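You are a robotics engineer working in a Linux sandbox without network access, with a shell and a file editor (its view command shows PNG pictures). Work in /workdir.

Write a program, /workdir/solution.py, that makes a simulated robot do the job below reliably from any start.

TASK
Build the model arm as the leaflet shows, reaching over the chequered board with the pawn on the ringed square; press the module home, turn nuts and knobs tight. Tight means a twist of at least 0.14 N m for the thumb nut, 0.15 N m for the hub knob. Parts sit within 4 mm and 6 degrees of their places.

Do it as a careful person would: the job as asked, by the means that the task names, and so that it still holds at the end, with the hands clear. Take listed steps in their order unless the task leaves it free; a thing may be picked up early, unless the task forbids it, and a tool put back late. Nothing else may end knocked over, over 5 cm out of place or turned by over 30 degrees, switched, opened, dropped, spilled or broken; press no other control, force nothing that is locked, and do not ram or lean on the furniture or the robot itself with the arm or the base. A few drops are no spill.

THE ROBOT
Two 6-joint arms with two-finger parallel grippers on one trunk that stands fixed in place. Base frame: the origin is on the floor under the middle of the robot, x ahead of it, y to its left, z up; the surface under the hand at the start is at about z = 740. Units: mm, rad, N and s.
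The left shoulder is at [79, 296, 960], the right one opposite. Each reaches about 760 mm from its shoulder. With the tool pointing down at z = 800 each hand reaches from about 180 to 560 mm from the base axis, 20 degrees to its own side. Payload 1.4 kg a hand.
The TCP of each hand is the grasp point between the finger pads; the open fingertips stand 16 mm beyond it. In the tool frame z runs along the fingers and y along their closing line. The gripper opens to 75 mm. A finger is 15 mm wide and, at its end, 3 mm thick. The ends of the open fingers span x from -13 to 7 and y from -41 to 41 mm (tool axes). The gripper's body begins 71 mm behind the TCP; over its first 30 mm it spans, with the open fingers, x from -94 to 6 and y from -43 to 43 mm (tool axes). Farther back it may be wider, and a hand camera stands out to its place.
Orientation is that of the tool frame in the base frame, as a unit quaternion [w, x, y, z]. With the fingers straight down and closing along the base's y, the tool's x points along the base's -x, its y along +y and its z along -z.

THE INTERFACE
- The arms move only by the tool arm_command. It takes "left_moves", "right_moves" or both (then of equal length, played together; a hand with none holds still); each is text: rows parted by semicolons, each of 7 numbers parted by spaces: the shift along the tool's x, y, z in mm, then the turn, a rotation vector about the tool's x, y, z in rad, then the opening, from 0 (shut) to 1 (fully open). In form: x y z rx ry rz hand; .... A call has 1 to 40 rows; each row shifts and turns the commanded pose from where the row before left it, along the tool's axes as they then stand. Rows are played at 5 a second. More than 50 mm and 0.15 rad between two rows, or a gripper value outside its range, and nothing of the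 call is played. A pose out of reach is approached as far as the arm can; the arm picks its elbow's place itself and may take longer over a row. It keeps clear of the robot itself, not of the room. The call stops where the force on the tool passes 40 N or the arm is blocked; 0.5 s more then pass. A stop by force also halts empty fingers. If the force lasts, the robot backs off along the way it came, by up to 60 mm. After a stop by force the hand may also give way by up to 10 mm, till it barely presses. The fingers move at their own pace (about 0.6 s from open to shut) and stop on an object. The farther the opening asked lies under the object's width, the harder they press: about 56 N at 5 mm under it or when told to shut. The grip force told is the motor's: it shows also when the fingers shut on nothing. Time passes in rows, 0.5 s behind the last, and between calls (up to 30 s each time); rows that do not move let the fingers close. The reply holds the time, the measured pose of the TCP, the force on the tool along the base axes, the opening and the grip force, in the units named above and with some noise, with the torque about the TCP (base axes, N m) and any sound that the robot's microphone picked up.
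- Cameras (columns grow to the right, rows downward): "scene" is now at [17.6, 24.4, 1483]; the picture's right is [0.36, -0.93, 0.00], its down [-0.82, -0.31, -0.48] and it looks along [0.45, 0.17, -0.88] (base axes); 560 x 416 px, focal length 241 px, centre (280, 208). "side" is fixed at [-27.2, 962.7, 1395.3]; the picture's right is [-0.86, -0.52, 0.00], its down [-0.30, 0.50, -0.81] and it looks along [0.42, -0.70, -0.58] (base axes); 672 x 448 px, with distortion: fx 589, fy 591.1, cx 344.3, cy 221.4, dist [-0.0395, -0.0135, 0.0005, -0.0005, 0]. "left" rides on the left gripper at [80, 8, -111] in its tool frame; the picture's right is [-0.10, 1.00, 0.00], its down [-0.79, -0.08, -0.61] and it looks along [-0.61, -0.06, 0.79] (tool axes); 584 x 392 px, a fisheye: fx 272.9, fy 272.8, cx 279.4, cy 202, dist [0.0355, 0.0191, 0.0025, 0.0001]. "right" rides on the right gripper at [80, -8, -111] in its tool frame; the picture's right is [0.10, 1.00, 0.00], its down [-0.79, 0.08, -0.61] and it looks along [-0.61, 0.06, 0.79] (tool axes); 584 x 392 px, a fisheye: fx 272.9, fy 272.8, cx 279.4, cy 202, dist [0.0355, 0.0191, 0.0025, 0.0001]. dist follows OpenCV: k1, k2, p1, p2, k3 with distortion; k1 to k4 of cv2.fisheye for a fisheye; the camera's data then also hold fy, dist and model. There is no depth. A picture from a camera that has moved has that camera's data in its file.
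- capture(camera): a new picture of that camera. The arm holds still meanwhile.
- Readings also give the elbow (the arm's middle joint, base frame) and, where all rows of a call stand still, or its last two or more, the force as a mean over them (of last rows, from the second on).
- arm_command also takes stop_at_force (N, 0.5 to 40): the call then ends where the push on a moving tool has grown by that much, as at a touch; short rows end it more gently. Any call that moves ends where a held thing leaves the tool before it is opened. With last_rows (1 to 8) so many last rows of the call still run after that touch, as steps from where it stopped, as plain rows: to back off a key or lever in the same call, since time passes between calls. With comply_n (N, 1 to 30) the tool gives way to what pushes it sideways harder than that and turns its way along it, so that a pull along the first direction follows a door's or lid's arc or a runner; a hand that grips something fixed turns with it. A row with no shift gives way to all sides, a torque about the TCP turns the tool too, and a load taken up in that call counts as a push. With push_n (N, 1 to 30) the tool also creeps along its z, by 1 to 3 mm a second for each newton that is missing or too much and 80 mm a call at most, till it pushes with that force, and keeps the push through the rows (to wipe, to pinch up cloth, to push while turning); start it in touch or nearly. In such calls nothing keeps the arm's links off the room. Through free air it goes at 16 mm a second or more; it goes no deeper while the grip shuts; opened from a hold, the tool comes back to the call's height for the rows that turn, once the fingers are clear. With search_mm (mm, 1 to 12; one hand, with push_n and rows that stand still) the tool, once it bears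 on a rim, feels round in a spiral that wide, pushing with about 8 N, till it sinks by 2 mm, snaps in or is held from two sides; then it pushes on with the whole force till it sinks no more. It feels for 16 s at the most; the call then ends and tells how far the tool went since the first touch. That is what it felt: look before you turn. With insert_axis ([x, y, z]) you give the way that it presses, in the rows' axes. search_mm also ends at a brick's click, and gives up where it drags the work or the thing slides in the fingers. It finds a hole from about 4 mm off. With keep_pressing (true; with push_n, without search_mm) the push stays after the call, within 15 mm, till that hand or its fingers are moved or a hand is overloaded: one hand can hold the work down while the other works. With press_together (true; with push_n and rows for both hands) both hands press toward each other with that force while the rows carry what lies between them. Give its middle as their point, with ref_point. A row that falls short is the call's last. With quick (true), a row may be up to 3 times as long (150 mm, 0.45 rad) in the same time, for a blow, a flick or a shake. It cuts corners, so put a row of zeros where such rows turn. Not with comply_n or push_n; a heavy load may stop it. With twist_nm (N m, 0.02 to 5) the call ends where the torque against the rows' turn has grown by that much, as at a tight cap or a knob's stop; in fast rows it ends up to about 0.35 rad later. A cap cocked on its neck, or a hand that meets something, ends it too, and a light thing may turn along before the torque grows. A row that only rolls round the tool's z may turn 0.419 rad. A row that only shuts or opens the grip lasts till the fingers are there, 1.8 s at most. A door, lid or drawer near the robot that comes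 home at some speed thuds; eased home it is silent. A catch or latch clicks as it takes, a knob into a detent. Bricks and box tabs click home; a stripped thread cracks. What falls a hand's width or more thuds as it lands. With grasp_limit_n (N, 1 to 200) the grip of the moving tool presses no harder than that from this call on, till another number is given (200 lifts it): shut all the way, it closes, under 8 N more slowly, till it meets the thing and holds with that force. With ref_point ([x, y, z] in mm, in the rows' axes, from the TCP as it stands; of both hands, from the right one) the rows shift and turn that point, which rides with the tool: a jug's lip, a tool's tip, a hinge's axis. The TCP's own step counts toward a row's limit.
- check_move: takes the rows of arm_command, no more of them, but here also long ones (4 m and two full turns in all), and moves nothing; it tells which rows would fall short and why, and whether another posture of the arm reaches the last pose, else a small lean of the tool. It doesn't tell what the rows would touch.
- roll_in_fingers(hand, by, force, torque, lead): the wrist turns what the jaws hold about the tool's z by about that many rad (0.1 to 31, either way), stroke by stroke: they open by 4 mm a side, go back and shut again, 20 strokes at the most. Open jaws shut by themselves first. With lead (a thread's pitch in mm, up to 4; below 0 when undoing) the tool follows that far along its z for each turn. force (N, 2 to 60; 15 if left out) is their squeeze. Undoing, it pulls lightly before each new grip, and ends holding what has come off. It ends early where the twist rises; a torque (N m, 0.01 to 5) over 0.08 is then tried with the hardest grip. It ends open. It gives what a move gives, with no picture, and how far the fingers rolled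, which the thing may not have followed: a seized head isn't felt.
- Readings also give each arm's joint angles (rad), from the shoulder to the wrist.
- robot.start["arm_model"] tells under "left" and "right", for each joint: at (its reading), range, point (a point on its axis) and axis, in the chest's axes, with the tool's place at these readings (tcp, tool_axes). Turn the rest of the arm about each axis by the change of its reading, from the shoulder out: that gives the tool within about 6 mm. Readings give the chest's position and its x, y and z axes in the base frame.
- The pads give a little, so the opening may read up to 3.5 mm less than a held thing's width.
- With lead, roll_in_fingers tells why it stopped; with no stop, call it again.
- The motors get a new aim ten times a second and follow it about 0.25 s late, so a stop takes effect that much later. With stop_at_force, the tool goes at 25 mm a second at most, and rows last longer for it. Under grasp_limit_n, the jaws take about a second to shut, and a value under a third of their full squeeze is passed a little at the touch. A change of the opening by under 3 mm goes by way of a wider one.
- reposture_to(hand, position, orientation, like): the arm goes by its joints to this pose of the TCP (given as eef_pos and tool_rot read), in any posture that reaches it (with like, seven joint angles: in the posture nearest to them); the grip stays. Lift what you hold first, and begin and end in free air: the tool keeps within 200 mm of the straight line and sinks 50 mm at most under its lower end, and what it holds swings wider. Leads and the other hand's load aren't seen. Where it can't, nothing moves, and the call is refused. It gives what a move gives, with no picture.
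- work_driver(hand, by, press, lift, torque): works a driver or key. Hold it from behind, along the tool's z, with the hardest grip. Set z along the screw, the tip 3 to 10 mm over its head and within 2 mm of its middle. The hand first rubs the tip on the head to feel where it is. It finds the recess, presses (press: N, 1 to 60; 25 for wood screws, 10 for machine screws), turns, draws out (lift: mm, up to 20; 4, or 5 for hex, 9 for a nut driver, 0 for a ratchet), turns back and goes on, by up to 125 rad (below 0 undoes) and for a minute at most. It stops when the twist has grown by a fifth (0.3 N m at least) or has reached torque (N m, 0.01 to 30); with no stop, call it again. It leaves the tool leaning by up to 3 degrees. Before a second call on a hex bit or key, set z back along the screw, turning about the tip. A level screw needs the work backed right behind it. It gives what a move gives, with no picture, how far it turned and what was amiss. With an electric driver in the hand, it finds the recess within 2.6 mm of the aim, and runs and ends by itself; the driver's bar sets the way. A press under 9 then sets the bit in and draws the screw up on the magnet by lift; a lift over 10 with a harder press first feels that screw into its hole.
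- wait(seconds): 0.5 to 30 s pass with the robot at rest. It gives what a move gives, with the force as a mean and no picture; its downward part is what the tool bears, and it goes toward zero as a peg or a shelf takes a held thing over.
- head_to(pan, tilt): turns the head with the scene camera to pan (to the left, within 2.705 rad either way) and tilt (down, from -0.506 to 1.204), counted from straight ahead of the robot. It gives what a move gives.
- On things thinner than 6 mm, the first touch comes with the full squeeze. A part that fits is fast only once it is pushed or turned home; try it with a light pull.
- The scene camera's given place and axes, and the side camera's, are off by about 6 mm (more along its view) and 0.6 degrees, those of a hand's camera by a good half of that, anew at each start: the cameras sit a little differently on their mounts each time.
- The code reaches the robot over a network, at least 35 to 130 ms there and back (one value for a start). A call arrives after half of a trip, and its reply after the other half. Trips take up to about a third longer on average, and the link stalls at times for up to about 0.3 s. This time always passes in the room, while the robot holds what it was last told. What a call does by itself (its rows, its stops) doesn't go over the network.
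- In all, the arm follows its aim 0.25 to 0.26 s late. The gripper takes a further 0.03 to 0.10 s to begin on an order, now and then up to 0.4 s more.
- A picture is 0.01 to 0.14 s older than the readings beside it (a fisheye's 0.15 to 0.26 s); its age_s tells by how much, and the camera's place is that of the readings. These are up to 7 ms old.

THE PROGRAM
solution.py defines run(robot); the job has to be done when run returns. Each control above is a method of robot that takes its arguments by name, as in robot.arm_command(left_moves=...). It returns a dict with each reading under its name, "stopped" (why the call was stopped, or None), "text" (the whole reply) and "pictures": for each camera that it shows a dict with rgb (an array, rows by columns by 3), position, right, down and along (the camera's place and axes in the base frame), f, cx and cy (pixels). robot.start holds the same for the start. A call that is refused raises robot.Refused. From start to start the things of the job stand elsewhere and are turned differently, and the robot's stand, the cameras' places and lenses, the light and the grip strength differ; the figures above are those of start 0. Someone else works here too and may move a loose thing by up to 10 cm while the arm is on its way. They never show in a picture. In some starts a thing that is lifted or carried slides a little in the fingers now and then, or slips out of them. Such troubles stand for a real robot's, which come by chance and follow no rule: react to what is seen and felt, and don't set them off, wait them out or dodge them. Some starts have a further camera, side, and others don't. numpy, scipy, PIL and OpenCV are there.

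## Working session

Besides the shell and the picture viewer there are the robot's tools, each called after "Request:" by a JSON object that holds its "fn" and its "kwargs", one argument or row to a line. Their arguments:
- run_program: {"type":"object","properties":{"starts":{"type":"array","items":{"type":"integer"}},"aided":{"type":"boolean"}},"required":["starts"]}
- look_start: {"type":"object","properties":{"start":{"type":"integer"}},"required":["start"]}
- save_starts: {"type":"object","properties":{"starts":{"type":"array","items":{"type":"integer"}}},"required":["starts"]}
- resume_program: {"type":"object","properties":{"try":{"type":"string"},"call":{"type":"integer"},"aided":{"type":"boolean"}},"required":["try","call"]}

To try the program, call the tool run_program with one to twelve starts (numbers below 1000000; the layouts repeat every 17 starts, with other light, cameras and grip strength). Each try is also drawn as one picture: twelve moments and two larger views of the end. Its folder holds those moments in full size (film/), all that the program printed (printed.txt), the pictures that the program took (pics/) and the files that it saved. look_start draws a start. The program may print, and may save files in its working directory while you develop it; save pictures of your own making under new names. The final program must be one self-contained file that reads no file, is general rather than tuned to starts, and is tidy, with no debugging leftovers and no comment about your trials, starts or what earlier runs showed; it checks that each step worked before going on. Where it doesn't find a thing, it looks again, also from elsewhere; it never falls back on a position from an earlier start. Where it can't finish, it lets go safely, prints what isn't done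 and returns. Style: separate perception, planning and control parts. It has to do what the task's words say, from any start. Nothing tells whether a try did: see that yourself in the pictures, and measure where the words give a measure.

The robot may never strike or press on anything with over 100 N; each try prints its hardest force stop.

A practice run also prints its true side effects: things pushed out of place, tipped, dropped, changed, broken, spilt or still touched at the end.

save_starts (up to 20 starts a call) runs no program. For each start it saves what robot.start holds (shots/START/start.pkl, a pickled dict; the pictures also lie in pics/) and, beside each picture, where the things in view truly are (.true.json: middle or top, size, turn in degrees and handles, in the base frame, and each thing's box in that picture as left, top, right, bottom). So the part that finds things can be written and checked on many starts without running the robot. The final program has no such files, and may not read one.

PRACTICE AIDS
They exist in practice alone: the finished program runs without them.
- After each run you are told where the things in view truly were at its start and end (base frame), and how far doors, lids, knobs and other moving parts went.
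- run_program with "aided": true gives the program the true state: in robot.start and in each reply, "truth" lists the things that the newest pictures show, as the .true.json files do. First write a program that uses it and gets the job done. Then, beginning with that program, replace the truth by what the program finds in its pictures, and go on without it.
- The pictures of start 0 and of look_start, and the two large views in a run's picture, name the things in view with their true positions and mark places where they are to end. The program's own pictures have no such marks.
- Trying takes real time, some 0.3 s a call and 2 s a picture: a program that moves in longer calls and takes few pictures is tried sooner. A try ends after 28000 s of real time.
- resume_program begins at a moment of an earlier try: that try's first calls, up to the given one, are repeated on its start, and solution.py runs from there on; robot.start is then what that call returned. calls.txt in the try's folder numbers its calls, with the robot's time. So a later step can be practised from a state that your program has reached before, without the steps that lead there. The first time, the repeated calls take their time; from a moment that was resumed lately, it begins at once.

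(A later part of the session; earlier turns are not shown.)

```bash
cd /workdir; wc -l src/*.py; sed -n 1,420p src/g_planning.py
```

```text
   125 src/a_geometry.py
   240 src/b_shapes.py
    33 src/c_hand.py
   259 src/c_kit.py
   209 src/d_vision.py
   223 src/d_x_finding.py
   187 src/e_belief.py
   174 src/e_world.py
   134 src/f_kinematics.py
   403 src/g_planning.py
   176 src/h_arms.py
   180 src/i_hands.py
   608 src/j_builder.py
  2951 total
# =============================================================================
# Planning: grasps, stopovers and paths
# =============================================================================

LEANS = np.array([-33, -24, -12, 0, 8, 16, 24, 32, 37, 41, 44, 46, 48, 50, 52, 53.5, 55, 57, 60, 64, 70]) * DEG
STEEP_LEAN = 40 * DEG
SIDE_VIEW_COST = 0.35 / DEG  # beyond that lean, the camera can hardly tell how far off a held nut is
JAW_GAPS = (10.0, 6.0, 3.5)
HOVER = 12.0
LEAST_MARGIN = 0.04
DETOUR_COST, LAST_RESORT = 1.2, 5.0
EASY_PICKUP, HARD_PICKUP = 3.2, 4.5
PUSH_GAP, PUSH_COST, MOST_PUSH_PLANS = 3.0, 0.4, 150
LONGEST_STROKE = 200 * DEG
STROKE_GAP = 5.0
PATH_GAP, NARROW_GAP = 16.0, 7.0
CRUISE_HEIGHT = 45.0
JOINT_LEVERS = np.array([500, 450, 350, 250, 200, 120])
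FURNITURE = (block(600, 0, 1000, 1800, TABLE_Z - 50, TABLE_Z) + block(40, 0, 246, 868, 798, 862)
             + block(0, 0, 100, 110, 600, 1500) + joined(block(60, y, 130, 130, 860, 1030) for y in (-300, 300)))


@dataclass
class Berth:
    """A pose of a part at rest, and how far it has to rise to come free."""
    pose: np.ndarray
    depth: float = 0.0


@dataclass
class Transfer:
    """One pick and place, with the tool's pose in the part's frame before and after the jaws shut."""
    cost: float
    side: str
    kind: Kind
    grip: Grip
    approach: np.ndarray
    grasp: np.ndarray
    target: Berth
    pick_opening: float
    release_opening: float


def grasp_of(grip, yaw, lean, roll=0.0):
    """The tool's pose with the end of the fingers over the grip's middle, at the tips' height."""
    axes = rotation((0, 0, yaw)) @ rotation((roll, 0, 0)) @ leaning_axes(lean)
    anchor = axes @ (np.clip(lean / (8 * DEG), -4, 2.5) - 0.5, 0, FINGERTIP)
    lowest = min(axes[2] @ (x, side * (grip.width / 2 + 9), FINGERTIP)
                 for x in (-7, FINGER_FRONT) for side in (-1, 1))
    return make_pose((grip.x - anchor[0], grip.y - anchor[1], grip.tip - lowest), axes)


def grips_at(kind, lean):
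    """The grips that keep the camera off the table at a lean.

    Steeply leaning fingers go all the way down, and past the middle of a nut or knob.
    """
    grips = kind.grips
    if kind in SCREWED and lean > STEEP_LEAN:
        grips = [replace(grips[0], tip=1.2, x=past, cost=cost) for past, cost in ((2.5, 0), (0, 0.6))]
    lowest = transform(grasp_of(replace(grips[0], tip=0), 0, lean), hand_hull(0).skeleton)[:, 2].min()
    return [grip for grip in grips if grip.tip + lowest > -1.5]


@cache
def grasps_of(kind):
    """Grips, each with a row of equivalent grasps: as the part is held, and as it is approached."""
    yaws = {"y": (0, 180), "x": (90, 270), "any": range(0, 360, 10)}
    symmetries = inverse(kind.lie) @ [level_pose(yaw=2 * np.pi * turn / kind.turns) for turn in range(kind.turns)]
    grips, *grasps = zip(*(
        (grip, symmetries @ grasp_of(grip, yaw * DEG, lean),
         symmetries @ grasp_of(grip, yaw * DEG + grip.swing, lean, grip.roll))
        for lean in LEANS for grip in grips_at(kind, lean) for yaw in yaws[grip.across]
        if yaw - yaws[grip.across][0] < 360 / kind.turns))
    return grips, *np.array(grasps)


def widest_opening(kind, grip, grasp):
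    """How far the hand can open at a grasp and stay clear of the rest of the part."""
    widest = 0
    for jaw_gap in sorted(JAW_GAPS):
        if kind.resting.gap(hand_hull(grip.width + 2 * jaw_gap), raised(kind.lie @ grasp, 2), 2) < 1.5:
            return widest
        widest = grip.width + 2 * jaw_gap
    return FULL_OPENING


def headroom(kind, grip, berth):
    """How far the hand rises at a berth to be clear of it, with the part or without."""
    return max(berth.depth, kind.resting.height - grip.tip) + HOVER


def reach_cost(reach, tools, rise):
    """How awkward tool poses are for an arm that also has to rise from them."""
    margin = np.minimum(*(reach.margin(tools + np.multiply.outer(height, level_pose(z=1) - np.eye(4)))
                          for height in (-6, rise)))
    cost = 0.8 * np.maximum(1 - margin / 0.16, 0) + (lean_of(tools) / (38 * DEG)) ** 2
    return np.where(margin > 0, cost + LAST_RESORT * (margin < LEAST_MARGIN), np.inf)


def free_spots(kind, things, table, turns):
    """Berths on the table, well clear of the things, before each arm and between the two."""
    blocked = (footprint(things) | (table == 0)).astype(np.float32)
    half = int((kind.resting.radius + 30) / CELL)
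    centred = level_pose(*-kind.resting.middle[:2])
    for yaw in np.arange(0, 359 / turns, 30) * DEG if kind is not MODEL_GRIPPER else ():
        turn = level_pose(yaw=yaw) @ centred
        cells = footprint(kind.resting.at(turn), -CELL * half, (2 * half + 1,) * 2)
        room = cv2.dilate(cells, round_kernel(18)).astype(np.float32)
        spots = MAP_CORNER + CELL * np.argwhere(cv2.filter2D(blocked, -1, room) < 0.5)
        anchors = (300, 0), (400, 0), (380, 280), (380, -280)
        for index in {norm(spots - anchor).argmin() for anchor in anchors if len(spots)}:
            yield Berth(level_pose(*spots[index], TABLE_Z) @ turn @ kind.lie)


def nearest_turn(kind, seat, pose):
    """The turn that leaves a part looking the same on its seat, and brings it nearest to a pose."""
    pitch = 2 * np.pi / kind.turns
    return level_pose(yaw=pitch * round(yaw_of(inverse(seat) @ pose) / pitch))


@cache
def pushing_hands():
    """Axes of a shut hand that leans about along x, each with points of the fingers below a bar's top."""
    tip, section = ([(x, side * outer, z) for x in (FINGER_FRONT, back) for side in (-1, 1)]
                    for z, back, _, outer in FINGER_SECTIONS[:2])
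    axes = np.array([rotation(UP * yaw * DEG) @ leaning_axes(lean * DEG) @ rotation(UP * roll * DEG)
                     for lean in range(12, 58, 3) for yaw in range(-32, 33, 8) for roll in range(-90, 91, 15)])
    points = np.linspace(tip, section, 16).reshape(-1, 3) @ axes.transpose(0, 2, 1)
    low = points[..., 2:] < points[..., 2:].min(1, keepdims=True) + BAR_HEIGHT - 1
    return axes, np.where(low, points, np.nan)


def pushes(kind, pose):
    """Pushes on a bar's ends and beside them: the spot, the way that it goes, and the bar's pose after it.

    A push away from the robot turns the bar; in any other the leaning fingers keep it from turning.
    """
    corners, across = kind.shape.solids[0], np.eye(3)["xy".index(kind.grips[0].across)]
    middle, half, along = corners.mean(0) * (1, 1, 0) + UP, np.ptp(corners, axis=0) / 2, np.cross(across, UP)
    for end, length in itertools.product((along, -along), (36, 18)):
        shift = pose[:3, :3] @ end * -2 * length
        yield transform(pose, middle + half * end), shift, shifted(pose, shift)
        for face in (across, -across):
            spot, shift = transform(pose, middle + half * (0.7 * end + face)), pose[:3, :3] @ face * -length
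            turn = np.cross(face, end) * np.arctan2(length, 1.4 * norm(half * end))
            pivot = transform(pose, middle - 0.7 * half * end)
            yield spot, shift, turned(pose, turn, pivot) if shift @ spot > 0 else shifted(pose, shift)


class Planner:
    """Plans for one part, among the things that stand round it; it shuns grips that were tried again."""

    def __init__(self, reaches, obstacles, tried=()):
        self.reaches, self.things, self.tried = reaches, obstacles, tried
        self.obstacles = obstacles + FURNITURE
        self._openings = {}

    def opening_at(self, tool, width, widest):
        """The cost of the tightness round a grip, and how far the hand can open there."""
        key = width, widest, *np.rint(tool[:3].ravel() * 50)
        if key not in self._openings:
            best = np.inf, None
            for cost, jaw_gap in zip((0, 0.1, 0.4), JAW_GAPS):
                opening = width + 2 * jaw_gap
                if cost >= best[0] or opening > widest:
                    continue
                hull = hand_hull(opening)
                gap = self.obstacles.gap(hull, raised(tool, 3), 4)
                if gap > 1.5 and self.obstacles.gap(hull, raised(tool, 35), 2) > 1.5:
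                    roofed = any(self.things.gap(hull, raised(tool, height), 5) < 5 for height in (55, 85))
                    best = min(best, (cost + 0.3 * (4 - gap) + roofed, opening))
            self._openings[key] = best
        return self._openings[key]

    def _best_turn(self, tools, costs, width, widest):
        """Cost, index and opening of the best of some equivalent tool poses."""
        best = np.inf, 0, None
        for index in np.argsort(costs):
            if costs[index] >= best[0]:
                break
            cost, opening = self.opening_at(tools[index], width, widest)
            if costs[index] + cost < best[0]:
                best = costs[index] + cost, index, opening
        return best

    def _options(self, kind, source, target):
        """Every hand and grasp with its least cost and, for both ends, its poses and costs."""
        grips, held, approached = grasps_of(kind)
        for side, reach in self.reaches.items():
            ends = []
            for berth, grasps, weight in ((source, approached, 0.6),
                                          (target, held, 1.0) if target else (source, approached, 1.0)):
                rise = np.array([[headroom(kind, grip, berth)] for grip in grips])
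                ends += berth.pose @ grasps, weight * reach_cost(reach, berth.pose @ grasps, rise)
            if kind in SCREWED and target and target.depth:
                ends[3] += SIDE_VIEW_COST * np.maximum(lean_of(ends[2]) - STEEP_LEAN, 0)
            least = ends[1].min(1) + ends[3].min(1)
            for i in np.flatnonzero(least < np.inf):
                yield least[i] + self.grip_cost(side, grips[i]), side, grips[i], held[i], *(end[i] for end in ends)

    def grip_cost(self, side, grip):
        return grip.cost + 0.7 * max(self.tried.count((side, grip)) - 1, 0)

    def transfer(self, kind, source, target, limit=np.inf):
        """The best way, if any costs less than the limit, to take a part from one berth to another.

        With no target, it is the best way to pick the part up.
        """
        best = None
        options = sorted(self._options(kind, source, target), key=lambda option: option[0])
        for least, side, grip, held, picks, pick_costs, places, place_costs in options:
            if least >= limit:
                break
            span = (grip.width + 18 * abs(np.sin(grip.swing))) / np.cos(grip.swing)
            widest = widest_opening(kind, grip, held[0])
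            pick_cost, i, pick_opening = self._best_turn(picks, pick_costs, round(span), widest)
            swung = picks[i] @ inverse(held[i])
            if pick_cost >= limit or grip.swing and self.things.gap(kind.shape, swung, 3) < 3:
                continue
            place_cost, j, release_opening = self._best_turn(places, place_costs, grip.width, widest)
            if pick_cost + place_cost + self.grip_cost(side, grip) < limit:
                limit = pick_cost + place_cost + self.grip_cost(side, grip)
                best = Transfer(limit, side, kind, grip, inverse(source.pose) @ picks[i], held[i],
                                Berth(places[j] @ inverse(held[i]), (target or source).depth),
                                pick_opening, min(release_opening, grip.width + 12))
        return best

    def is_tight(self, pickup, source):
        """Whether a pickup needs the jaws askew, or leaves the hand little room to draw back."""
        tool = source.pose @ pickup.approach
        back = UP - self.reaches[pickup.side].arm.outward(tool[:3, 3])
        return pickup.grip.askew or self.things.gap(hand_hull(FULL_OPENING), shifted(tool, 70 * back), 20) < 20

    def route(self, kind, source, target, table):
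        """The transfers to the target: one, or two by way of a stopover on the table."""
        direct = self.transfer(kind, source, target)
        limit = direct.cost - DETOUR_COST if direct else np.inf
        return limit > 0.5 and self.detour(kind, source, target, table, self, limit) or [direct] * bool(direct)

    def detour(self, kind, source, target, table, later, limit=np.inf):
        """The best two transfers by way of a stopover; the planner `later` plans the second."""
        def least_cost(spot):
            return sum(min((option[0] for option in self._options(kind, *leg)), default=np.inf)
                       for leg in ((source, spot), (spot, target)))

        best = []
        spots = [(least_cost(spot), spot) for spot in free_spots(kind, self.things + later.things, table, kind.turns)]
        for least, spot in sorted(spots, key=lambda entry: entry[0]):
            first = least < limit - 0.2 and self.transfer(kind, source, spot, limit)
            second = first and later.transfer(kind, first.target, target, limit - first.cost)
            if second:
                best, limit = [first, second], first.cost + second.cost
        return best

    def righting(self, kind, source, table):
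        """The transfers that turn a fallen part back by nearly a quarter turn; it tips the rest itself."""
        axis = unit(rotation_vector(inverse(kind.righted.lie) @ kind.lie))
        tilts = [(tilt / 10, make_pose(axes=rotation(axis * tilt * DEG))) for tilt in (8, 16)]
        tilted = [(cost, Berth(kind.shape.grounded(spot.pose @ tilt, TABLE_Z)))
                  for spot in free_spots(kind.righted, self.things, table, 1) for cost, tilt in tilts]
        direct = [(cost + leg.cost, leg) for cost, target in tilted if (leg := self.transfer(kind, source, target))]
        if direct:
            return [min(direct, key=lambda entry: entry[0])[1]]
        usable = [(cost + leg.cost, target) for cost, target in tilted if (leg := self.transfer(kind, target, None))]
        detours = (self.detour(kind, source, target, table, self)
                   for _, target in sorted(usable, key=lambda entry: entry[0]))
        return next(filter(None, detours), [])

    def turnabout(self, kind, source, table):
        """The transfer, if any, that leaves a part on the table turned as far as can be."""
        spots = sorted(free_spots(kind, self.things, table, 1),
                       key=lambda spot: np.trace(inverse(source.pose) @ spot.pose))
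        return next(filter(None, (self.transfer(kind, source, spot) for spot in spots)), None)

    def first_push(self, kind, pose, limit):
        """The first of some pushes, if any, that bring a bar to a pickup that costs less than the limit."""
        def cell(pose):
            return *np.rint(pose[:2, 3] / 15), round(yaw_of(pose) / (9 * DEG))

        best, room = None, self.things.gap(kind.shape, pose, 12)
        queue, reached = [(pose, [])], {cell(pose)}
        for start, earlier in queue:
            if limit < EASY_PICKUP + PUSH_COST * len(earlier) or len(queue) > MOST_PUSH_PLANS:
                break
            for spot, shift, end in pushes(kind, start):
                free = cell(end) not in reached and self.things.gap(kind.shape, end, room) >= room
                if push := free and self._push(spot, shift):
                    reached.add(cell(end))
                    queue.append((end, earlier + [push]))
                    effort = PUSH_COST * (len(earlier) + 1)
                    if pickup := self.transfer(kind, Berth(end), None, limit - effort):
                        best, limit = (earlier + [push])[0], pickup.cost + effort
                        log('  pushes', len(earlier) + 1, limit, len(queue), end[:2, 3], yaw_of(end) / DEG)  #DEV
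        return best

    def _push(self, spot, shift):
        """A hand, if any, and its poses to push with shut fingers from a spot along a shift."""
        way = unit(shift)
        spots = np.linspace(spot - PUSH_GAP * way, spot + shift + PUSH_GAP * way, int(norm(shift) / 20) + 2)
        for side, reach in sorted(self.reaches.items(), key=lambda entry: entry[1].arm.radius_of(spot)):
            tools = [None]
            for point in spots:
                tools.append(self._fingers_at(reach, point, way, tools[-1]))
                if tools[-1] is None:
                    break
            else:
                return side, tools[1:]
        return None

    def _fingers_at(self, reach, point, way, like):
        """The best pose, if any, that has shut fingers with their foremost edge, as they go this way, at a point."""
        axes, points = pushing_hands()
        frame = level_pose(*point, np.arctan2(*reach.arm.outward(point)[1::-1]))
        foremost = points[range(len(axes)), np.nanargmax(points @ (way @ frame[:3, :3]), 1)]
        tools = np.tile(np.eye(4), (len(axes), 1, 1))
        tools[:, :3] = np.dstack([axes, -np.c_[foremost[:, :2], np.nanmin(points[..., 2], 1)]])
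        tools = frame @ tools
        costs = reach_cost(reach, tools, HOVER)
        if like is not None:
            change = norm(norm((tools - like)[:, :3, :3]))
            costs += np.where(change < 0.45, change, np.inf)
        return next((tools[i] for i in costs.argsort() if costs[i] < LAST_RESORT
                     and self.obstacles.gap(hand_hull(0, room=0), raised(tools[i], 1), 1) >= 1), None)

    def resting_place(self, kind, side, grasp, width, table):
        """The best spot on the table for a part that a hand holds by this grasp, or None."""
        def cost(spot):
            tool = spot.pose @ grasp
            return (reach_cost(self.reaches[side], tool, kind.shape.height + HOVER)
                    + self.opening_at(tool, width, FULL_OPENING)[0])

        for lie in lies_of(kind):
            spot = min(free_spots(lie, self.things, table, 1), key=cost, default=None)
            if spot and cost(spot) < np.inf:
                return spot
        return None

    def vantage(self, side, tool, hull, blinds, camera, marks):
        """A tool pose near this one from which its camera sees the marks past the blinds."""
        away = unit(tool[:3, :3] @ camera[:3, 3] * (-1, -1, 0))
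        shifts = [away * ahead + np.cross(UP, away) * aside + UP * rise
                  for ahead in (0, 12) for aside in (0, -22, 22) for rise in (0, 10, 20)]

        def worth(shift):
            pose = shifted(tool, shift)
            if shift.any() and (self.reaches[side].margin(pose) < LEAST_MARGIN
                                or self.obstacles.gap(hull, pose, 8) < 8):
                return -np.inf
            hidden = blinds.hides(transform(inverse(pose), marks), camera[:3, 3], 2.5)
            return -hidden.sum() / (len(marks) + 1) - norm(shift) / 100

        return shifted(tool, max(shifts, key=worth))

    def stroke(self, grip, seat):
        """The hand, its first pose and the angle of the best clockwise stroke on a nut or knob."""
        step, best = 10 * DEG, (0, None, None, 0)
        for lean, (side, reach) in itertools.product(sorted(LEANS, key=abs), self.reaches.items()):
            ease = np.cos(lean) ** 4
            if best[0] >= ease * LONGEST_STROKE:
                break
            tools = np.array([seat @ grasp_of(grip, -yaw, lean) for yaw in np.arange(36) * step])
            free = [cost < LAST_RESORT and self.obstacles.gap(hand_hull(grip.width + 2 * STROKE_GAP), tool, 4) > 3
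                    for tool, cost in zip(tools, reach_cost(reach, tools, 22))]
            for first in range(len(tools)):
                angle = min((np.argmin(np.r_[np.roll(free, -first), False]) - 1) * step, LONGEST_STROKE)
                if ease * angle > best[0]:
                    best = ease * angle, side, tools[first], angle
        return best[1:]

    def path(self, side, start, goal, hull, gap):
        """Joint angles to pass between two tool poses with a hull this far from everything, or None."""
        reach = self.reaches[side]
        ends = [(pose[:3, 3], self.obstacles.gap(hull, pose, gap)) for pose in (start, goal)]
        near = norm(goal[:2, 3] - start[:2, 3]) < 50
        lowest = max(start[2, 3], goal[2, 3], TABLE_Z + CRUISE_HEIGHT + hull.height)
        routes = ([lifted(reach, start, lowest + rise, radius), lifted(reach, goal, lowest + rise, radius)]
                  for rise in (10, 40, 70, 100, 140, 190) for radius in (np.inf, 420, 320))
        for vias in itertools.chain([[]] * int(near), routes):
            corners = reach.joints(np.array([start, *vias, goal]))
            if not np.isnan(corners).any() and all(reach.margin(via) > 0 for via in vias):
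                if all(self._leg_is_clear(reach, *leg, hull, gap, ends) for leg in itertools.pairwise(corners)):
                    return corners
        return self.path(side, start, goal, hull, NARROW_GAP) if gap > NARROW_GAP else None

    def _leg_is_clear(self, reach, first, last, hull, gap, ends):
        count = int(norm((last - first) * JOINT_LEVERS) / 18) + 2
        for joints in np.linspace(first, last, count)[1:]:
            tool = reach.forward(joints)
            needed = min(gap, *(room - 2 + 0.12 * norm(tool[:2, 3] - end[:2]) for end, room in ends))
            if self.obstacles.gap(hull, tool, max(needed, 1)) < needed:
                return False
        return True


def lifted(reach, tool, height, radius):
    """A tool pose at this height and within this radius, leaning as little more as need be."""
    out = reach.arm.outward(tool[:3, 3])
    excess = max((tool[:3, 3] - reach.arm.base) @ out - radius, 0)
    tool = shifted(tool, UP * (height - tool[2, 3]) - out * excess)
    poses = [turned(tool, np.cross(out, UP) * lean * DEG, tool[:3, 3])
             for lean in (0, 6, -6, 12, -12, 20, 30, 40, 50, 60, 75)]
    return poses[np.argmax(reach.margin(poses) > LEAST_MARGIN)]
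```

```bash
cd /workdir; cat src/j_builder.py
```

```text
# =============================================================================
# Control: handling the parts
# =============================================================================

FULL_GRIP = 200
SEATED, ALMOST_SEATED = 1.2, 3.0
WIDEST_CIRCLE = 7.6
PRESS_FORCES = (7, 14, 22)
TOUCH_FORCE = 4.0
TIGHT_TWIST = 0.22  # N m, well over what the nuts and knobs need
MOST_TURNS, SHORT_STROKE = 12, 0.9
FAINT_SUPPORT = 0.33
ROLLED_SINK = 4.0  # how far rolled jaws have to sink as they shut, so as to stay on the table


class Fitter(Scout):
    """Picks parts up, feels them into their seats and turns them tight."""

    def landmarks(self, step):
        return dict.fromkeys(step.landmarks, SHAKE)

    # ----- picking up

    def berth(self, step):
        pose = self.belief.pose(step.name)
        if tilt_of(pose) > 30 * DEG:
            return Berth(pose)
        if STAND in self.world.shapes and norm(pose[:2, 3] - self.belief.pose(STAND)[:2, 3]) < 8:
            return Berth(pose, STAND_DEPTH)
        aside, height = self.world.misfit(step)[:2]
        return Berth(pose, max(step.entry + step.hurdle - height, 0) * (aside < 12))

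    def pick(self, step, transfer):
        arms, belief, thing, side, grip = self.arms, self.belief, step.name, transfer.side, transfer.grip
        self.tried_grips.append((side, grip))
        source = self.berth(step)
        rise = headroom(transfer.kind, grip, Berth(source.pose))
        self.travel(side, raised(source.pose @ transfer.approach, rise), transfer.pick_opening)
        self.confirm(step, source)
        goal = belief.pose(thing) @ transfer.approach
        if norm(goal[:2, 3] - belief.tool(side)[:2, 3]) > 3:
            steep = lean_of(goal) > STEEP_LEAN
            arms.move(side, raised(goal, rise - 4), rest=int(steep))
            if steep:
                self.confirm(step, self.berth(step))
        self.descend(belief.pose(thing) @ transfer.approach, grounded=grip.tip < 3)
        if grip.roll:
            arms.glide(side, raised(arms.commands[side], -ROLLED_SINK), 4)
        self.shut_on(grip)
        self.attach(step, transfer)
        self.rise(source.depth + HOVER + 4, pace=10)

    def confirm(self, step, source):
        """Looks whether a part is still at its berth, and learns its pose there.

        A faint likeness will do for a part that was missed here before, and then found here after all.
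        """
        upsets = {STAND: on_table(8, 10)} if source.depth == STAND_DEPTH else {}
        fit = self.look({**upsets, step.name: on_table(8, 10)})[step.name]
        missed_at = self.world.last_seen.get(step.name, np.inf)
        refound = norm(transform(source.pose, step.kind.shape.middle) - missed_at) < 6
        if not (fit.good or refound and fit.support > FAINT_SUPPORT):
            self.world.lose(step.name, *upsets)
            raise Setback("the part is not where it was")
        change = step_between(source.pose, self.belief.pose(step.name))
        if norm(change[:3]) > 7 or norm(change[3:]) > 8 * DEG * max(step.kind.turns - 2, 1):
            raise Setback("the part has moved")

    def descend(self, goal, grounded):
        """Lowers the open hand to a pose; `grounded` fingertips go on till they touch."""
        arms, side = self.arms, self.side
        for height in (8, 3.5, 0, 0):
            arms.move(side, raised(goal, height - 2.5 * (grounded and not height)), pace=10)
            offset = step_between(goal, self.belief.tool(side))
            log('  descend', sv(offset), arms.lift_force(side))  #DEV
            if offset[2] < (0.3 if grounded else 1.5):
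                return
        if offset[2] > 2.5:
            raise Setback("the fingers have landed on something")

    def shut_on(self, grip):
        self.arms.set_opening(self.side, 0, grasp_limit_n=FULL_GRIP)
        log('  shut', self.arms.width(self.side), grip.width)  #DEV
        if not max(grip.width - 5, 1) < self.arms.width(self.side) < grip.width + 3:
            raise Setback("the fingers have missed the part")

    def attach(self, step, transfer):
        """Notes that a part now rides in a hand, squared and centred by the jaws."""
        belief, thing, side, grip = self.belief, step.name, transfer.side, transfer.grip
        tool = belief.tool(side)
        pose = belief.pose(thing) @ transfer.approach @ inverse(transfer.grasp)
        middle = transform(pose @ inverse(transfer.kind.lie), (grip.x, grip.y, grip.tip + 3))
        across = pose[:3, :3] @ transfer.grasp[:3, 1]
        flat = grip.across != "any" and transfer.kind.turns != ROUND
        twist = np.cross(across, tool[:3, 1])
        pose = turned(pose, twist if flat else twist * (1, 1, 0), middle)
        pose = shifted(pose, -tool[:3, 1] * ((middle - tool[:3, 3]) @ tool[:3, 1]))
        belief.put(thing, pose, spread(0.01, 0.01), side, side)
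        axes = np.c_[np.cross(tool[:3, 1], UP), tool[:3, 1], UP]
        rough = 3 if grip.swing or grip.roll else 1
        belief.loosen([thing], rough ** 2 * spread([1.0, 0.4, 0.7], [0.7, 1.0, 0.7 if flat else 2], axes), middle)
        self.held = thing

    # ----- putting in place

    def carry(self, pose, **options):
        """Takes the held part straight to a pose."""
        self.arms.move(self.side, self.tool_for(pose), **options)

    def tool_for(self, pose):
        """The tool's pose that gives the held part this pose, tilted a little if it is else out of reach."""
        reach, tool = self.belief.reach(self.side), pose @ inverse(self.belief.poses[self.held])
        axis = np.cross(reach.arm.outward(tool[:3, 3]), UP)
        tools = [turned(tool, axis * tilt * DEG, pose[:3, 3]) for tilt in sorted(range(-7, 8), key=abs)]
        return tools[np.argmax(reach.margin(tools) > 0)]

    def offset_from(self, seat):
        return step_between(seat, self.belief.pose(self.held))

    def look_at_load(self, landmarks):
        tool = self.belief.tool(self.side)
        lever = step_carrier(self.belief.pose(self.held)[:3, 3] - transform(tool, (0, 0, 10)))
        slip = lever @ spread([3, 0.4, 3], [2, 8, 3], tool) @ lever.T
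        fit = self.look({**landmarks, self.held: slip})[self.held]
        if fit.support < FAINT_SUPPORT and fit.samples > 40:
            raise Setback("the part is not seen in the fingers")

    def set_down(self, step, pose, opening):
        """Puts the held part on the table."""
        self.travel(self.side, self.tool_for(raised(pose, HOVER + 4)))
        self.line_up(pose, 0)
        self.touch_down(pose)
        rest = lie_at(step.kind, pose).settled(self.belief.pose(step.name), TABLE_Z)
        self.release(step, opening, rest, on_table(2, 3), None)

    def push(self, step, side, tools):
        """Pushes a bar over the table with the shut fingers, and looks where it has gone."""
        arms, belief, source = self.arms, self.belief, self.berth(step)
        log(' push', side, tools[0][:3, 3], tools[-1][:3, 3] - tools[0][:3, 3], tools[0][:3, 2], tools[0][:3, 0])  #DEV
        self.travel(side, raised(tools[0], HOVER + 4), 0)
        self.confirm(step, source)
        first, *others = (shifted(tool, (belief.pose(step.name) - source.pose)[:3, 3]) for tool in tools)
        with contextlib.suppress(OutOfReach):
            arms.move(side, raised(first, HOVER))
            self.descend(first, grounded=True)
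            for tool in others:
                arms.move(side, raised(tool, 1), pace=5)
                log('  push', sv(step_between(tool, belief.tool(side))), arms.lift_force(side))  #DEV
                check(self, step.name)  #DEV
        arms.relax(side)
        self.rise(25)
        self.world.lose(step.name)
        self.seek(step)

    def release(self, step, opening, pose, doubt, base, depth=0.0):
        """Lets go of the held part, which then has this pose, and lifts the hand clear of it."""
        tips = transform(self.belief.tool(self.side), (0, 0, FINGERTIP))[2] - 5
        self.arms.relax(self.side)
        self.belief.put(step.name, pose, doubt, base)
        self.held = None
        self.arms.set_opening(self.side, opening)
        self.rise(max(step.kind.shape.at(pose).height, pose[2, 3] + depth) + HOVER - tips, rest=1)

    def insert(self, step, pose, opening):
        """Brings the held part over its seat, turned as this pose is, feels it in and lets go."""
        world = self.world
        turn = nearest_turn(step.kind, world.seat(step), pose)
        self.arms.heard_snap = False
        for _ in range(4):
            with contextlib.suppress(OutOfReach):
                if self.offer(step, turn):
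                    break
            self.arms.relax(self.side)
            self.rise(max(step.entry + step.hurdle + HOVER - self.offset_from(world.seat(step))[2], 0), pace=8)
            self.belief.loosen([self.held], spread(0.3, 0.7))
            world.jostle(step.base)
        else:
            raise Setback("the part does not go in")
        if step is not STOWING:
            world.mounted.append(step.name)
        if step.entry:
            rest, doubt = raised(world.seat(step), step.drive * (step.kind in SCREWED)), spread(0.7, [1, 1, 2])
        else:
            rest, doubt = step.kind.settled(self.belief.pose(step.name), world.seat(step)[2, 3]), on_table(2.5, 1)
        self.release(step, opening, rest, doubt, step.base, step.entry + step.hurdle)
        world.jostle(step.base)

    def offer(self, step, turn):
        """Makes one try at getting the held part on to its seat; tells whether it has got there."""
        self.travel(self.side, self.vantage(step, self.world.seat(step) @ turn))
        self.look_at_load(self.landmarks(step))
        check(self, step.name)  #DEV
        seat = self.world.seat(step) @ turn
        if not self.line_up(seat @ level_pose(z=step.entry), step.hurdle):
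            return False
        if not step.entry:
            self.touch_down(seat)
            return norm(self.offset_from(seat)[:2]) < 2.5
        return (self.feel_in(step.kind, seat @ level_pose(z=step.drive), step.entry - step.drive)
                and (step.kind is not MODULE or self.press_home(seat)))

    def vantage(self, step, seat):
        """A tool pose that has the held part over its seat and the seat's rim or pins in view."""
        side = self.side
        marks = self.world.all_but(step.name).edges[:, :3]
        local = transform(inverse(seat), marks)
        marks = marks[(np.abs(local[:, 2] - step.entry) < 3) & (norm(local[:, :2]) < step.kind.shape.radius + 3)]
        width = round(self.arms.width(side))
        return self.planner(step.name).vantage(
            side, self.tool_for(raised(seat, step.entry + step.hurdle + HOVER)), hand_hull(width) + self.load(),
            hand_shape(width) + self.load(), self.belief.poses[CAMERAS[side]], marks)

    def line_up(self, mouth, hurdle):
        """Brings the held part over the mouth, and lowers it, correcting, till it is about to touch.

        It tells whether the part has come into line.
        """
        for _ in range(2):
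            if norm(self.offset_from(mouth)[:2]) > 4:
                self.carry(raised(mouth, hurdle + HOVER - 2))
        for height in (6, 4, 2.5, 2, 1.5):
            self.carry(raised(mouth, height))
            offset = self.offset_from(mouth)
            log('  line', sv(offset), self.arms.lift_force(self.side))  #DEV
            check(self, self.held, False)  #DEV
            touching = offset[2] < 0.8 or height < 4 and self.arms.lift_force(self.side) > TOUCH_FORCE
            if touching or offset[2] < 4 and norm(offset[:2]) < 0.9:
                break
        return norm(offset[:2]) < 5

    def touch_down(self, pose):
        """Lowers the held part till it has a pose or bears on what is under it."""
        for depth in (3.5, 5.5):
            if self.offset_from(pose)[2] > SEATED and self.arms.lift_force(self.side) < TOUCH_FORCE:
                self.carry(raised(pose, -depth), pace=4, free=False)
                log('  touch', sv(self.offset_from(pose)), self.arms.lift_force(self.side))  #DEV

    def feel_in(self, kind, seat, entry):
        """Lowers the held part, and rubs it round in widening circles where it sticks.

        On the rim the hand corrects its aim; once the part is in, the hand gives way to it.
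        A nut that has only its boss beside the pin sinks a little too.
        """
        lowest = self.offset_from(seat)[2]
        radius, force, aim = 0.0, 0.0, np.zeros(3)
        for _ in range(30):
            way = 1 if radius else min(7 if lowest > entry - 1 else 12, lowest + 3.5)
            end = self.rub(kind, shifted(seat @ level_pose(z=lowest - way), aim), radius, force)
            offset = transform(inverse(seat), self.belief.pose(self.held)[:3, 3])
            astray = seat[:3, :2] @ offset[:2]
            sunk, lowest = lowest - offset[2], min(lowest, offset[2])
            inside, push = lowest < entry - 2.5, self.arms.lift_force(self.side)
            log('  feel r%.1f' % radius, sv(self.offset_from(seat)), push, force, aim)  #DEV
            check(self, self.held, False)  #DEV
            if inside and norm(astray) > 4.5 + 0.4 * radius + 0.1 * entry:
                return False
            perched = kind is THUMB_NUT and norm(astray) > 2.5
            if lowest < SEATED or lowest < ALMOST_SEATED and radius > 2 and not perched:
                return True
            aim += 0.5 * (astray - 0.3 * end - aim) if inside else 0.4 * (0.7 * end - astray)
            if sunk > (2 if radius else 0.55 * way):
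                radius = force = 0.0
            elif not radius and push < 1.2 and force < 0.5:
                force += 0.8
            else:
                force = np.clip(force + 0.4 * ((2.2 if inside else 1.2) - push), 0.8, 4)
                radius = max(radius + 1, 1.5)
            if radius > WIDEST_CIRCLE:
                break
        return kind in SCREWED and inside and not perched

    def rub(self, kind, pose, radius, force):
        """Presses the held part toward a pose, circling and twisting; returns where the circle ends."""
        arms, side = self.arms, self.side
        centre = stepped(arms.command_for(side, self.tool_for(pose)), force * arms.sag(side, pose[:3, 3]))
        if not radius:
            arms.glide(side, centre, 4)
            return np.zeros(3)
        pivot = centre[:3, 3] + pose[:3, 3] - self.tool_for(pose)[:3, 3]
        twist = min(0.45 * radius / kind.shape.radius, 8 * DEG) * (kind.turns != ROUND)
        angles = 8.8 * radius + 0.88 * np.arange(10)
        shifts = radius * np.c_[np.cos(angles), np.sin(angles), 0 * angles]
        arms.play({side: [shifted(turned(centre, UP * twist * np.sin(1.37 * angle), pivot), shift)
                          for angle, shift in zip(angles, shifts)]})
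        return shifts[-1]

    def press_home(self, seat):
        """Presses the held part harder and harder till it snaps in."""
        arms, side = self.arms, self.side
        for force in PRESS_FORCES:
            if not arms.heard_snap:
                arms.glide(side, stepped(arms.reading(side), force * arms.sag(side, seat[:3, 3])), 6)
< truncated lines 293-306 >
...ip, seat)
        if not angle:
            raise Setback("there is no room to turn it")
        log(' stroke', side, angle / DEG, np.arccos(-first[2, 2]) / DEG)  #DEV
        grasp, opening = inverse(seat) @ first, grip.width + 2 * STROKE_GAP
        pace = min(0.4, 22 / (44 + 200 * norm(first[:2, 2])))
        self.travel(side, raised(first, 26), opening)
        resisted = False
        for stroke in range(int(2 * np.pi * MOST_TURNS / angle)):
            if stroke % 5 == 0:
                world.jostle((*step.landmarks, BOARD)[0])
                self.look(self.landmarks(step))
                seat[:3, 3] = world.seat(step)[:3, 3]
            hub = raised(seat, np.interp(stroke, (1, 3), (3, 0)))
            if stroke == 0:
                arms.move(side, raised(seat @ grasp, 20))
                self.descend(hub @ grasp, False)
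            self.settle(hub @ grasp)
            self.shut_on(grip)
            sweep = min(angle, SHORT_STROKE * (1 if resisted else stroke + 1))
            stopped = self.turn(hub, grasp, sweep, 0.1 if resisted else pace)
            check(self, step.base)  #DEV
            arms.set_opening(side, opening)
            if stopped and resisted:
                self.belief.put(step.name, world.seat(step), spread(0.5, 1), step.base)
                return self.rise(26, rest=1)
            resisted = stopped
            self.turn_back(hub, grasp, pace)
        raise Setback("it does not get tight")

    def settle(self, goal):
        """Corrects the hand's pose if it has come to rest too far from the goal."""
        for _ in range(2):
            offset = step_between(goal, self.belief.tool(self.side))
            log('  settle', sv(offset))  #DEV
            if norm(offset[:3]) < 2.5:
                return
            self.arms.move(self.side, goal)
        if norm(step_between(goal, self.belief.tool(self.side))[:3]) > 7:
            raise Setback("the fingers have caught on something")

    def turn(self, seat, grasp, angle, pace):
        """Turns the shut hand clockwise about the seat; tells whether the twist has stopped it."""
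        tools = [seat @ level_pose(z=-1.5 * share, yaw=-share * angle) @ grasp
                 for share in eased(int(angle / pace) + 1)]
        try:
            self.arms.play({self.side: [self.arms.command_for(self.side, tool) for tool in tools]},
                           quick=pace > ROW_TURN, twist_nm=TIGHT_TWIST)
        except OutOfReach:
            pass
        except Setback as stop:
            if "torque grew" in str(stop):
                return True
            if "left the tool" not in str(stop):
                raise
        log('  turned', self.arms.width(self.side), sv(step_between(tools[-1], self.belief.tool(self.side))), self.arms.reply[self.side + '_torque'][2])  #DEV
        return False

    def turn_back(self, seat, grasp, pace):
        """Swings the open hand back round the seat to where its strokes begin."""
        arms, side = self.arms, self.side
        angle = wrap(-yaw_of(inverse(seat) @ self.belief.tool(side) @ inverse(grasp)) - 2) + 2
        tools = [seat @ level_pose(yaw=(share - 1) * angle) @ grasp for share in eased(int(abs(angle) / pace) + 1)]
        with contextlib.suppress(OutOfReach):
            arms.play({side: [arms.command_for(side, tool) for tool in tools]}, quick=True, twist_nm=TIGHT_TWIST)
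            arms.retrim(side, 0.5)

    def straighten(self, step):
        """Turns a link, within the play of its hub, to the way that the leaflet shows it."""
        arms, belief, thing = self.arms, self.belief, step.name
        target = Berth(belief.pose(thing) @ level_pose(yaw=-self.world.skew(thing)))
        transfer = self.planner(thing).transfer(firmly_held(step.kind), Berth(belief.pose(thing)), target)
        log(' straighten', thing, self.world.skew(thing) / DEG, transfer and (transfer.side, transfer.grip))  #DEV
        if not transfer:
            return
        side = transfer.side
        self.travel(side, raised(belief.pose(thing) @ transfer.grasp, 30), transfer.pick_opening)
        self.look({thing: SHAKE})
        self.descend(belief.pose(thing) @ transfer.grasp, False)
        self.shut_on(transfer.grip)
        goal = belief.pose(thing) @ level_pose(yaw=-self.world.skew(thing)) @ transfer.grasp
        goal[2, 3] = belief.tool(side)[2, 3]
        for _ in range(3):
            arms.move(side, goal)
            log('  twisted', sv(step_between(goal, belief.tool(side))), arms.reply[side + '_torque'][2])  #DEV
        arms.relax(side)
        arms.set_opening(side, transfer.pick_opening)
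        self.world.move(thing, belief.pose(thing) @ level_pose(yaw=-self.world.skew(thing)), on_table(0.3, 2))
        self.rise(30, rest=1)
        self.look({thing: SHAKE})
        log(' skew', self.world.skew(thing) / DEG)  #DEV
        check(self, thing)  #DEV


# =============================================================================
# Control: the job
# =============================================================================

ATTEMPTS = 10
MOST_MOVES, MOST_PUSHES = 6, 9
GROSS_MISFIT, FREE_MISFIT = np.array([4.5, 5.0, 8 * DEG]), 2.3
LARGEST_SKEW = 1.5 * DEG


class Builder(Fitter):
    """Takes the leaflet's steps in their order, and takes each up again till it has worked."""

    def planner_when_due(self, step):
        """A planner for a step's part, with the parts of all earlier steps in their places."""
        earlier = [other for other in STEPS[:STEPS.index(step)] if other.name not in self.world.mounted]
        planner = self.planner(step.name, *(other.name for other in earlier))
        model = joined(other.kind.shape.at(self.world.leaflet_seat(other.name)) for other in earlier)
        return Planner(planner.reaches, planner.things + model)

    def draw_nearer(self, step):
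        """Pushes a bar that is hard to pick up to a place where that is easier."""
        for _ in range(MOST_PUSHES * (step.kind in BARS)):
            planner, source = self.planner(step.name), self.berth(step)
            pickup = planner.transfer(step.kind, source, None)
            cost = pickup.cost if pickup else np.inf
            push = cost > HARD_PICKUP and planner.first_push(step.kind, source.pose, cost - 0.3)
            log(' push?', cost, source.pose[:2, 3], yaw_of(source.pose) / DEG) if cost > HARD_PICKUP else 0  #DEV
            if not push:
                return
            self.push(step, *push)

    def fetch(self, step):
        """Brings a part nearer beforehand if the growing model would make it hard to pick up."""
        self.draw_nearer(step)
        source, now, later = self.berth(step), self.planner(step.name), self.planner_when_due(step)
        kind = lie_at(step.kind, source.pose)
        pickup = now.transfer(kind, source, None)
        if not pickup or kind is not step.kind:
            return
        when_due = later.transfer(kind, source, None, pickup.cost + 0.5)
        if when_due and not later.is_tight(when_due, source):
            return
        target = Berth(self.world.leaflet_seat(step.name), step.entry + step.hurdle)
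        for leg in now.detour(kind, source, target, self.world.table, later)[:1]:
            log('== fetch', step.name, leg.side, leg.cost, leg.grip, leg.target.pose[:3, 3])  #DEV
            self.pick(step, leg)
            self.set_down(step, leg.target.pose, leg.release_opening)

    def place(self, step):
        """Takes a part to its seat; if need be, it is first stood up or put down on the way."""
        world, thing = self.world, step.name
        self.draw_nearer(step)
        for _ in range(MOST_MOVES):
            source, target = self.berth(step), Berth(world.seat(step), step.entry + step.hurdle)
            planner, kind = self.planner(thing), lie_at(step.kind, source.pose)
            fallen = step.kind not in (kind, MODEL_GRIPPER)
            route = (planner.righting(kind, source, world.table) if fallen
                     else planner.route(kind, source, target, world.table))
            log('==', thing, 'FALLEN' * fallen, [(t.side, round(t.cost, 1), tuple(round(x, 2) if isinstance(x, float) else x for x in vars(t.grip).values()), round(np.arcsin(-(kind.lie @ t.grasp)[2, 0]) / DEG)) for t in route])  #DEV
            leg = route[0] if route else planner.turnabout(kind, source, world.table)
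            if not leg:
                break
            self.pick(step, leg)
            if len(route) == 1 and not fallen:
                return self.insert(step, leg.target.pose, leg.release_opening)
            self.set_down(step, leg.target.pose, leg.release_opening)
            if kind is not step.kind:
                world.lose(thing)
                self.seek(step)
        raise Setback("no hand can take it to its place")

    def inspect(self, step):
        """Looks whether a part is on its seat, in case of doubt also from other sides.

        A part that no seat guides is held to a closer limit, which eases with each try.
        """
        world, thing = self.world, step.name
        point, best = world.seat(step)[:3, 3], 0.0
        drive = np.array([0, step.drive / 2, 0])
        limits = GROSS_MISFIT + drive
        if not step.entry:
            limits[0] = min(limits[0], FREE_MISFIT + 0.3 * len(self.tried_grips))
        for aside in (0, 70, -70):
            if aside and not self.overlook(self.side, point, aside, 10):
                continue
            fit = self.look({**self.landmarks(step), thing: spread([2, 2, 4], [4, 4, 5])})[thing]
            log(' misfit', fit.good, world.misfit(step) / (1, 1, DEG))  #DEV
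            check(self, thing)  #DEV
            best = max(best, fit.support)
            seated = (np.abs(world.misfit(step) - drive) < limits).all()
            if seated and best > GOOD_SUPPORT - 0.08 * bool(aside):
                return
        world.mounted.remove(thing)
        if best < GOOD_SUPPORT:
            world.lose(thing)
        raise Setback("the part does not sit right")

    def note_drop(self, step):
        """Works out where to look for a part that has left the fingers."""
        world, self.held = self.world, None
        if world.misfit(step)[0] < 6:
            self.belief.put(step.name, world.seat(step) @ level_pose(z=step.drive), spread(1, 2), step.base)
            world.mounted.append(step.name)
        elif self.berth(step).depth == STAND_DEPTH:
            self.belief.put(step.name, raised(self.belief.pose(STAND), STAND_FLOOR), spread(1, 2), STAND)
        else:
            world.lose(step.name)

    def recover(self, step, setback):
        """Leaves the working hand empty and clear after a setback."""
        arms, side = self.arms, self.side
        if side:
            arms.relax(side)
            if self.held and arms.width(side) < 1.5:
                self.note_drop(step)
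            if not self.held and (not arms.openings[side] or arms.width(side) > arms.openings[side] + 1.5):
                arms.set_opening(side, min(arms.width(side) + 12, FULL_OPENING))
            self.rise(self.berth(step).depth + 5 if self.held else 25)
        if isinstance(setback, BoardLost):
            self.refind_board()
        if self.held:
            self.put_aside(step)

    def put_aside(self, step):
        """Puts the held part down where it can be picked up anew."""
        width = round(self.arms.width(self.side))
        opening, grasp = min(width + 12, FULL_OPENING), inverse(self.belief.poses[self.held])
        if step.kind is MODEL_GRIPPER and STAND in self.world.shapes:
            reach = self.belief.reach(self.side)
            poses = self.world.seat(STOWING) @ [level_pose(yaw=yaw) for yaw in (0, np.pi)]
            costs = reach_cost(reach, poses @ grasp, STAND_DEPTH + HOVER)
            if costs.min() < np.inf:
                return self.insert(STOWING, poses[costs.argmin()], opening)
        spot = self.planner(self.held).resting_place(step.kind, self.side, grasp, width, self.world.table)
        if spot is None:
            raise Setback("there is no room to put the part down")
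        self.set_down(step, spot.pose, opening)

    def persist(self, action, step, attempts=ATTEMPTS):
        """Does something with a step's part, and after a setback does it again."""
        trouble = None
        self.tried_grips.clear()
        for _ in range(attempts):
            try:
                if trouble:
                    self.recover(step, trouble)
                if step.name not in self.world.shapes:
                    self.seek(step)
                return action(step)
            except Setback as setback:
                trouble = setback
                print(f"Setback with the {step.name}: {setback}.")
                log('SETBACK', step.name, setback)  #DEV
        raise trouble

    def attempt(self, action, step, attempts=ATTEMPTS):
        """Does something that the job can go on without."""
        try:
            self.persist(action, step, attempts)
        except Setback as setback:
            self.recover(step, setback)

    def mount(self, step):
        """Takes a step up where it has got to; a nut or knob that has just been put on is tried by turning it."""
        resumed = step.name in self.world.mounted
        if not resumed:
            self.place(step)
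        if resumed or step.kind not in SCREWED:
            self.inspect(step)
        if step.kind in SCREWED:
            self.screw(step)

    def true_up(self):
        """Straightens the links that are mounted."""
        for step in [step for step in STEPS if step.kind in LINKS and step.name in self.world.mounted] * 3:
            if abs(self.world.skew(step.name)) > LARGEST_SKEW:
                self.attempt(self.straighten, step, 1)

    def take_step(self, step):
        if step is STEPS[0] or step.kind is UPPER_ARM:
            for later in STEPS[STEPS.index(step) + 1:]:
                if later.name in self.world.shapes:
                    self.attempt(self.fetch, later)
        self.persist(self.mount, step)
        if step.kind is HUB_KNOB or step is STEPS[-1]:
            self.true_up()

    def withdraw(self, step, setback):
        """Puts down what is held and takes the hands clear, as far as that can be done."""
        for action in (lambda: self.recover(step, setback), self.park):
            try:
                action()
            except Exception as trouble:
                print(f"Could not withdraw fully: {trouble!r}.")


def run(robot):
    builder, remaining = Builder(robot), list(STEPS)
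    try:
        builder.survey()
        while remaining:
            builder.take_step(remaining[0])
            remaining.pop(0)
        builder.park()
        print("The model arm is built.")
    except Exception as trouble:
        print(f"Stopped by {trouble!r}. Not done: {', '.join(step.name for step in remaining) or 'parking'}.")
        builder.withdraw(STEP_OF.get(builder.held, STEPS[-1]), trouble)
```

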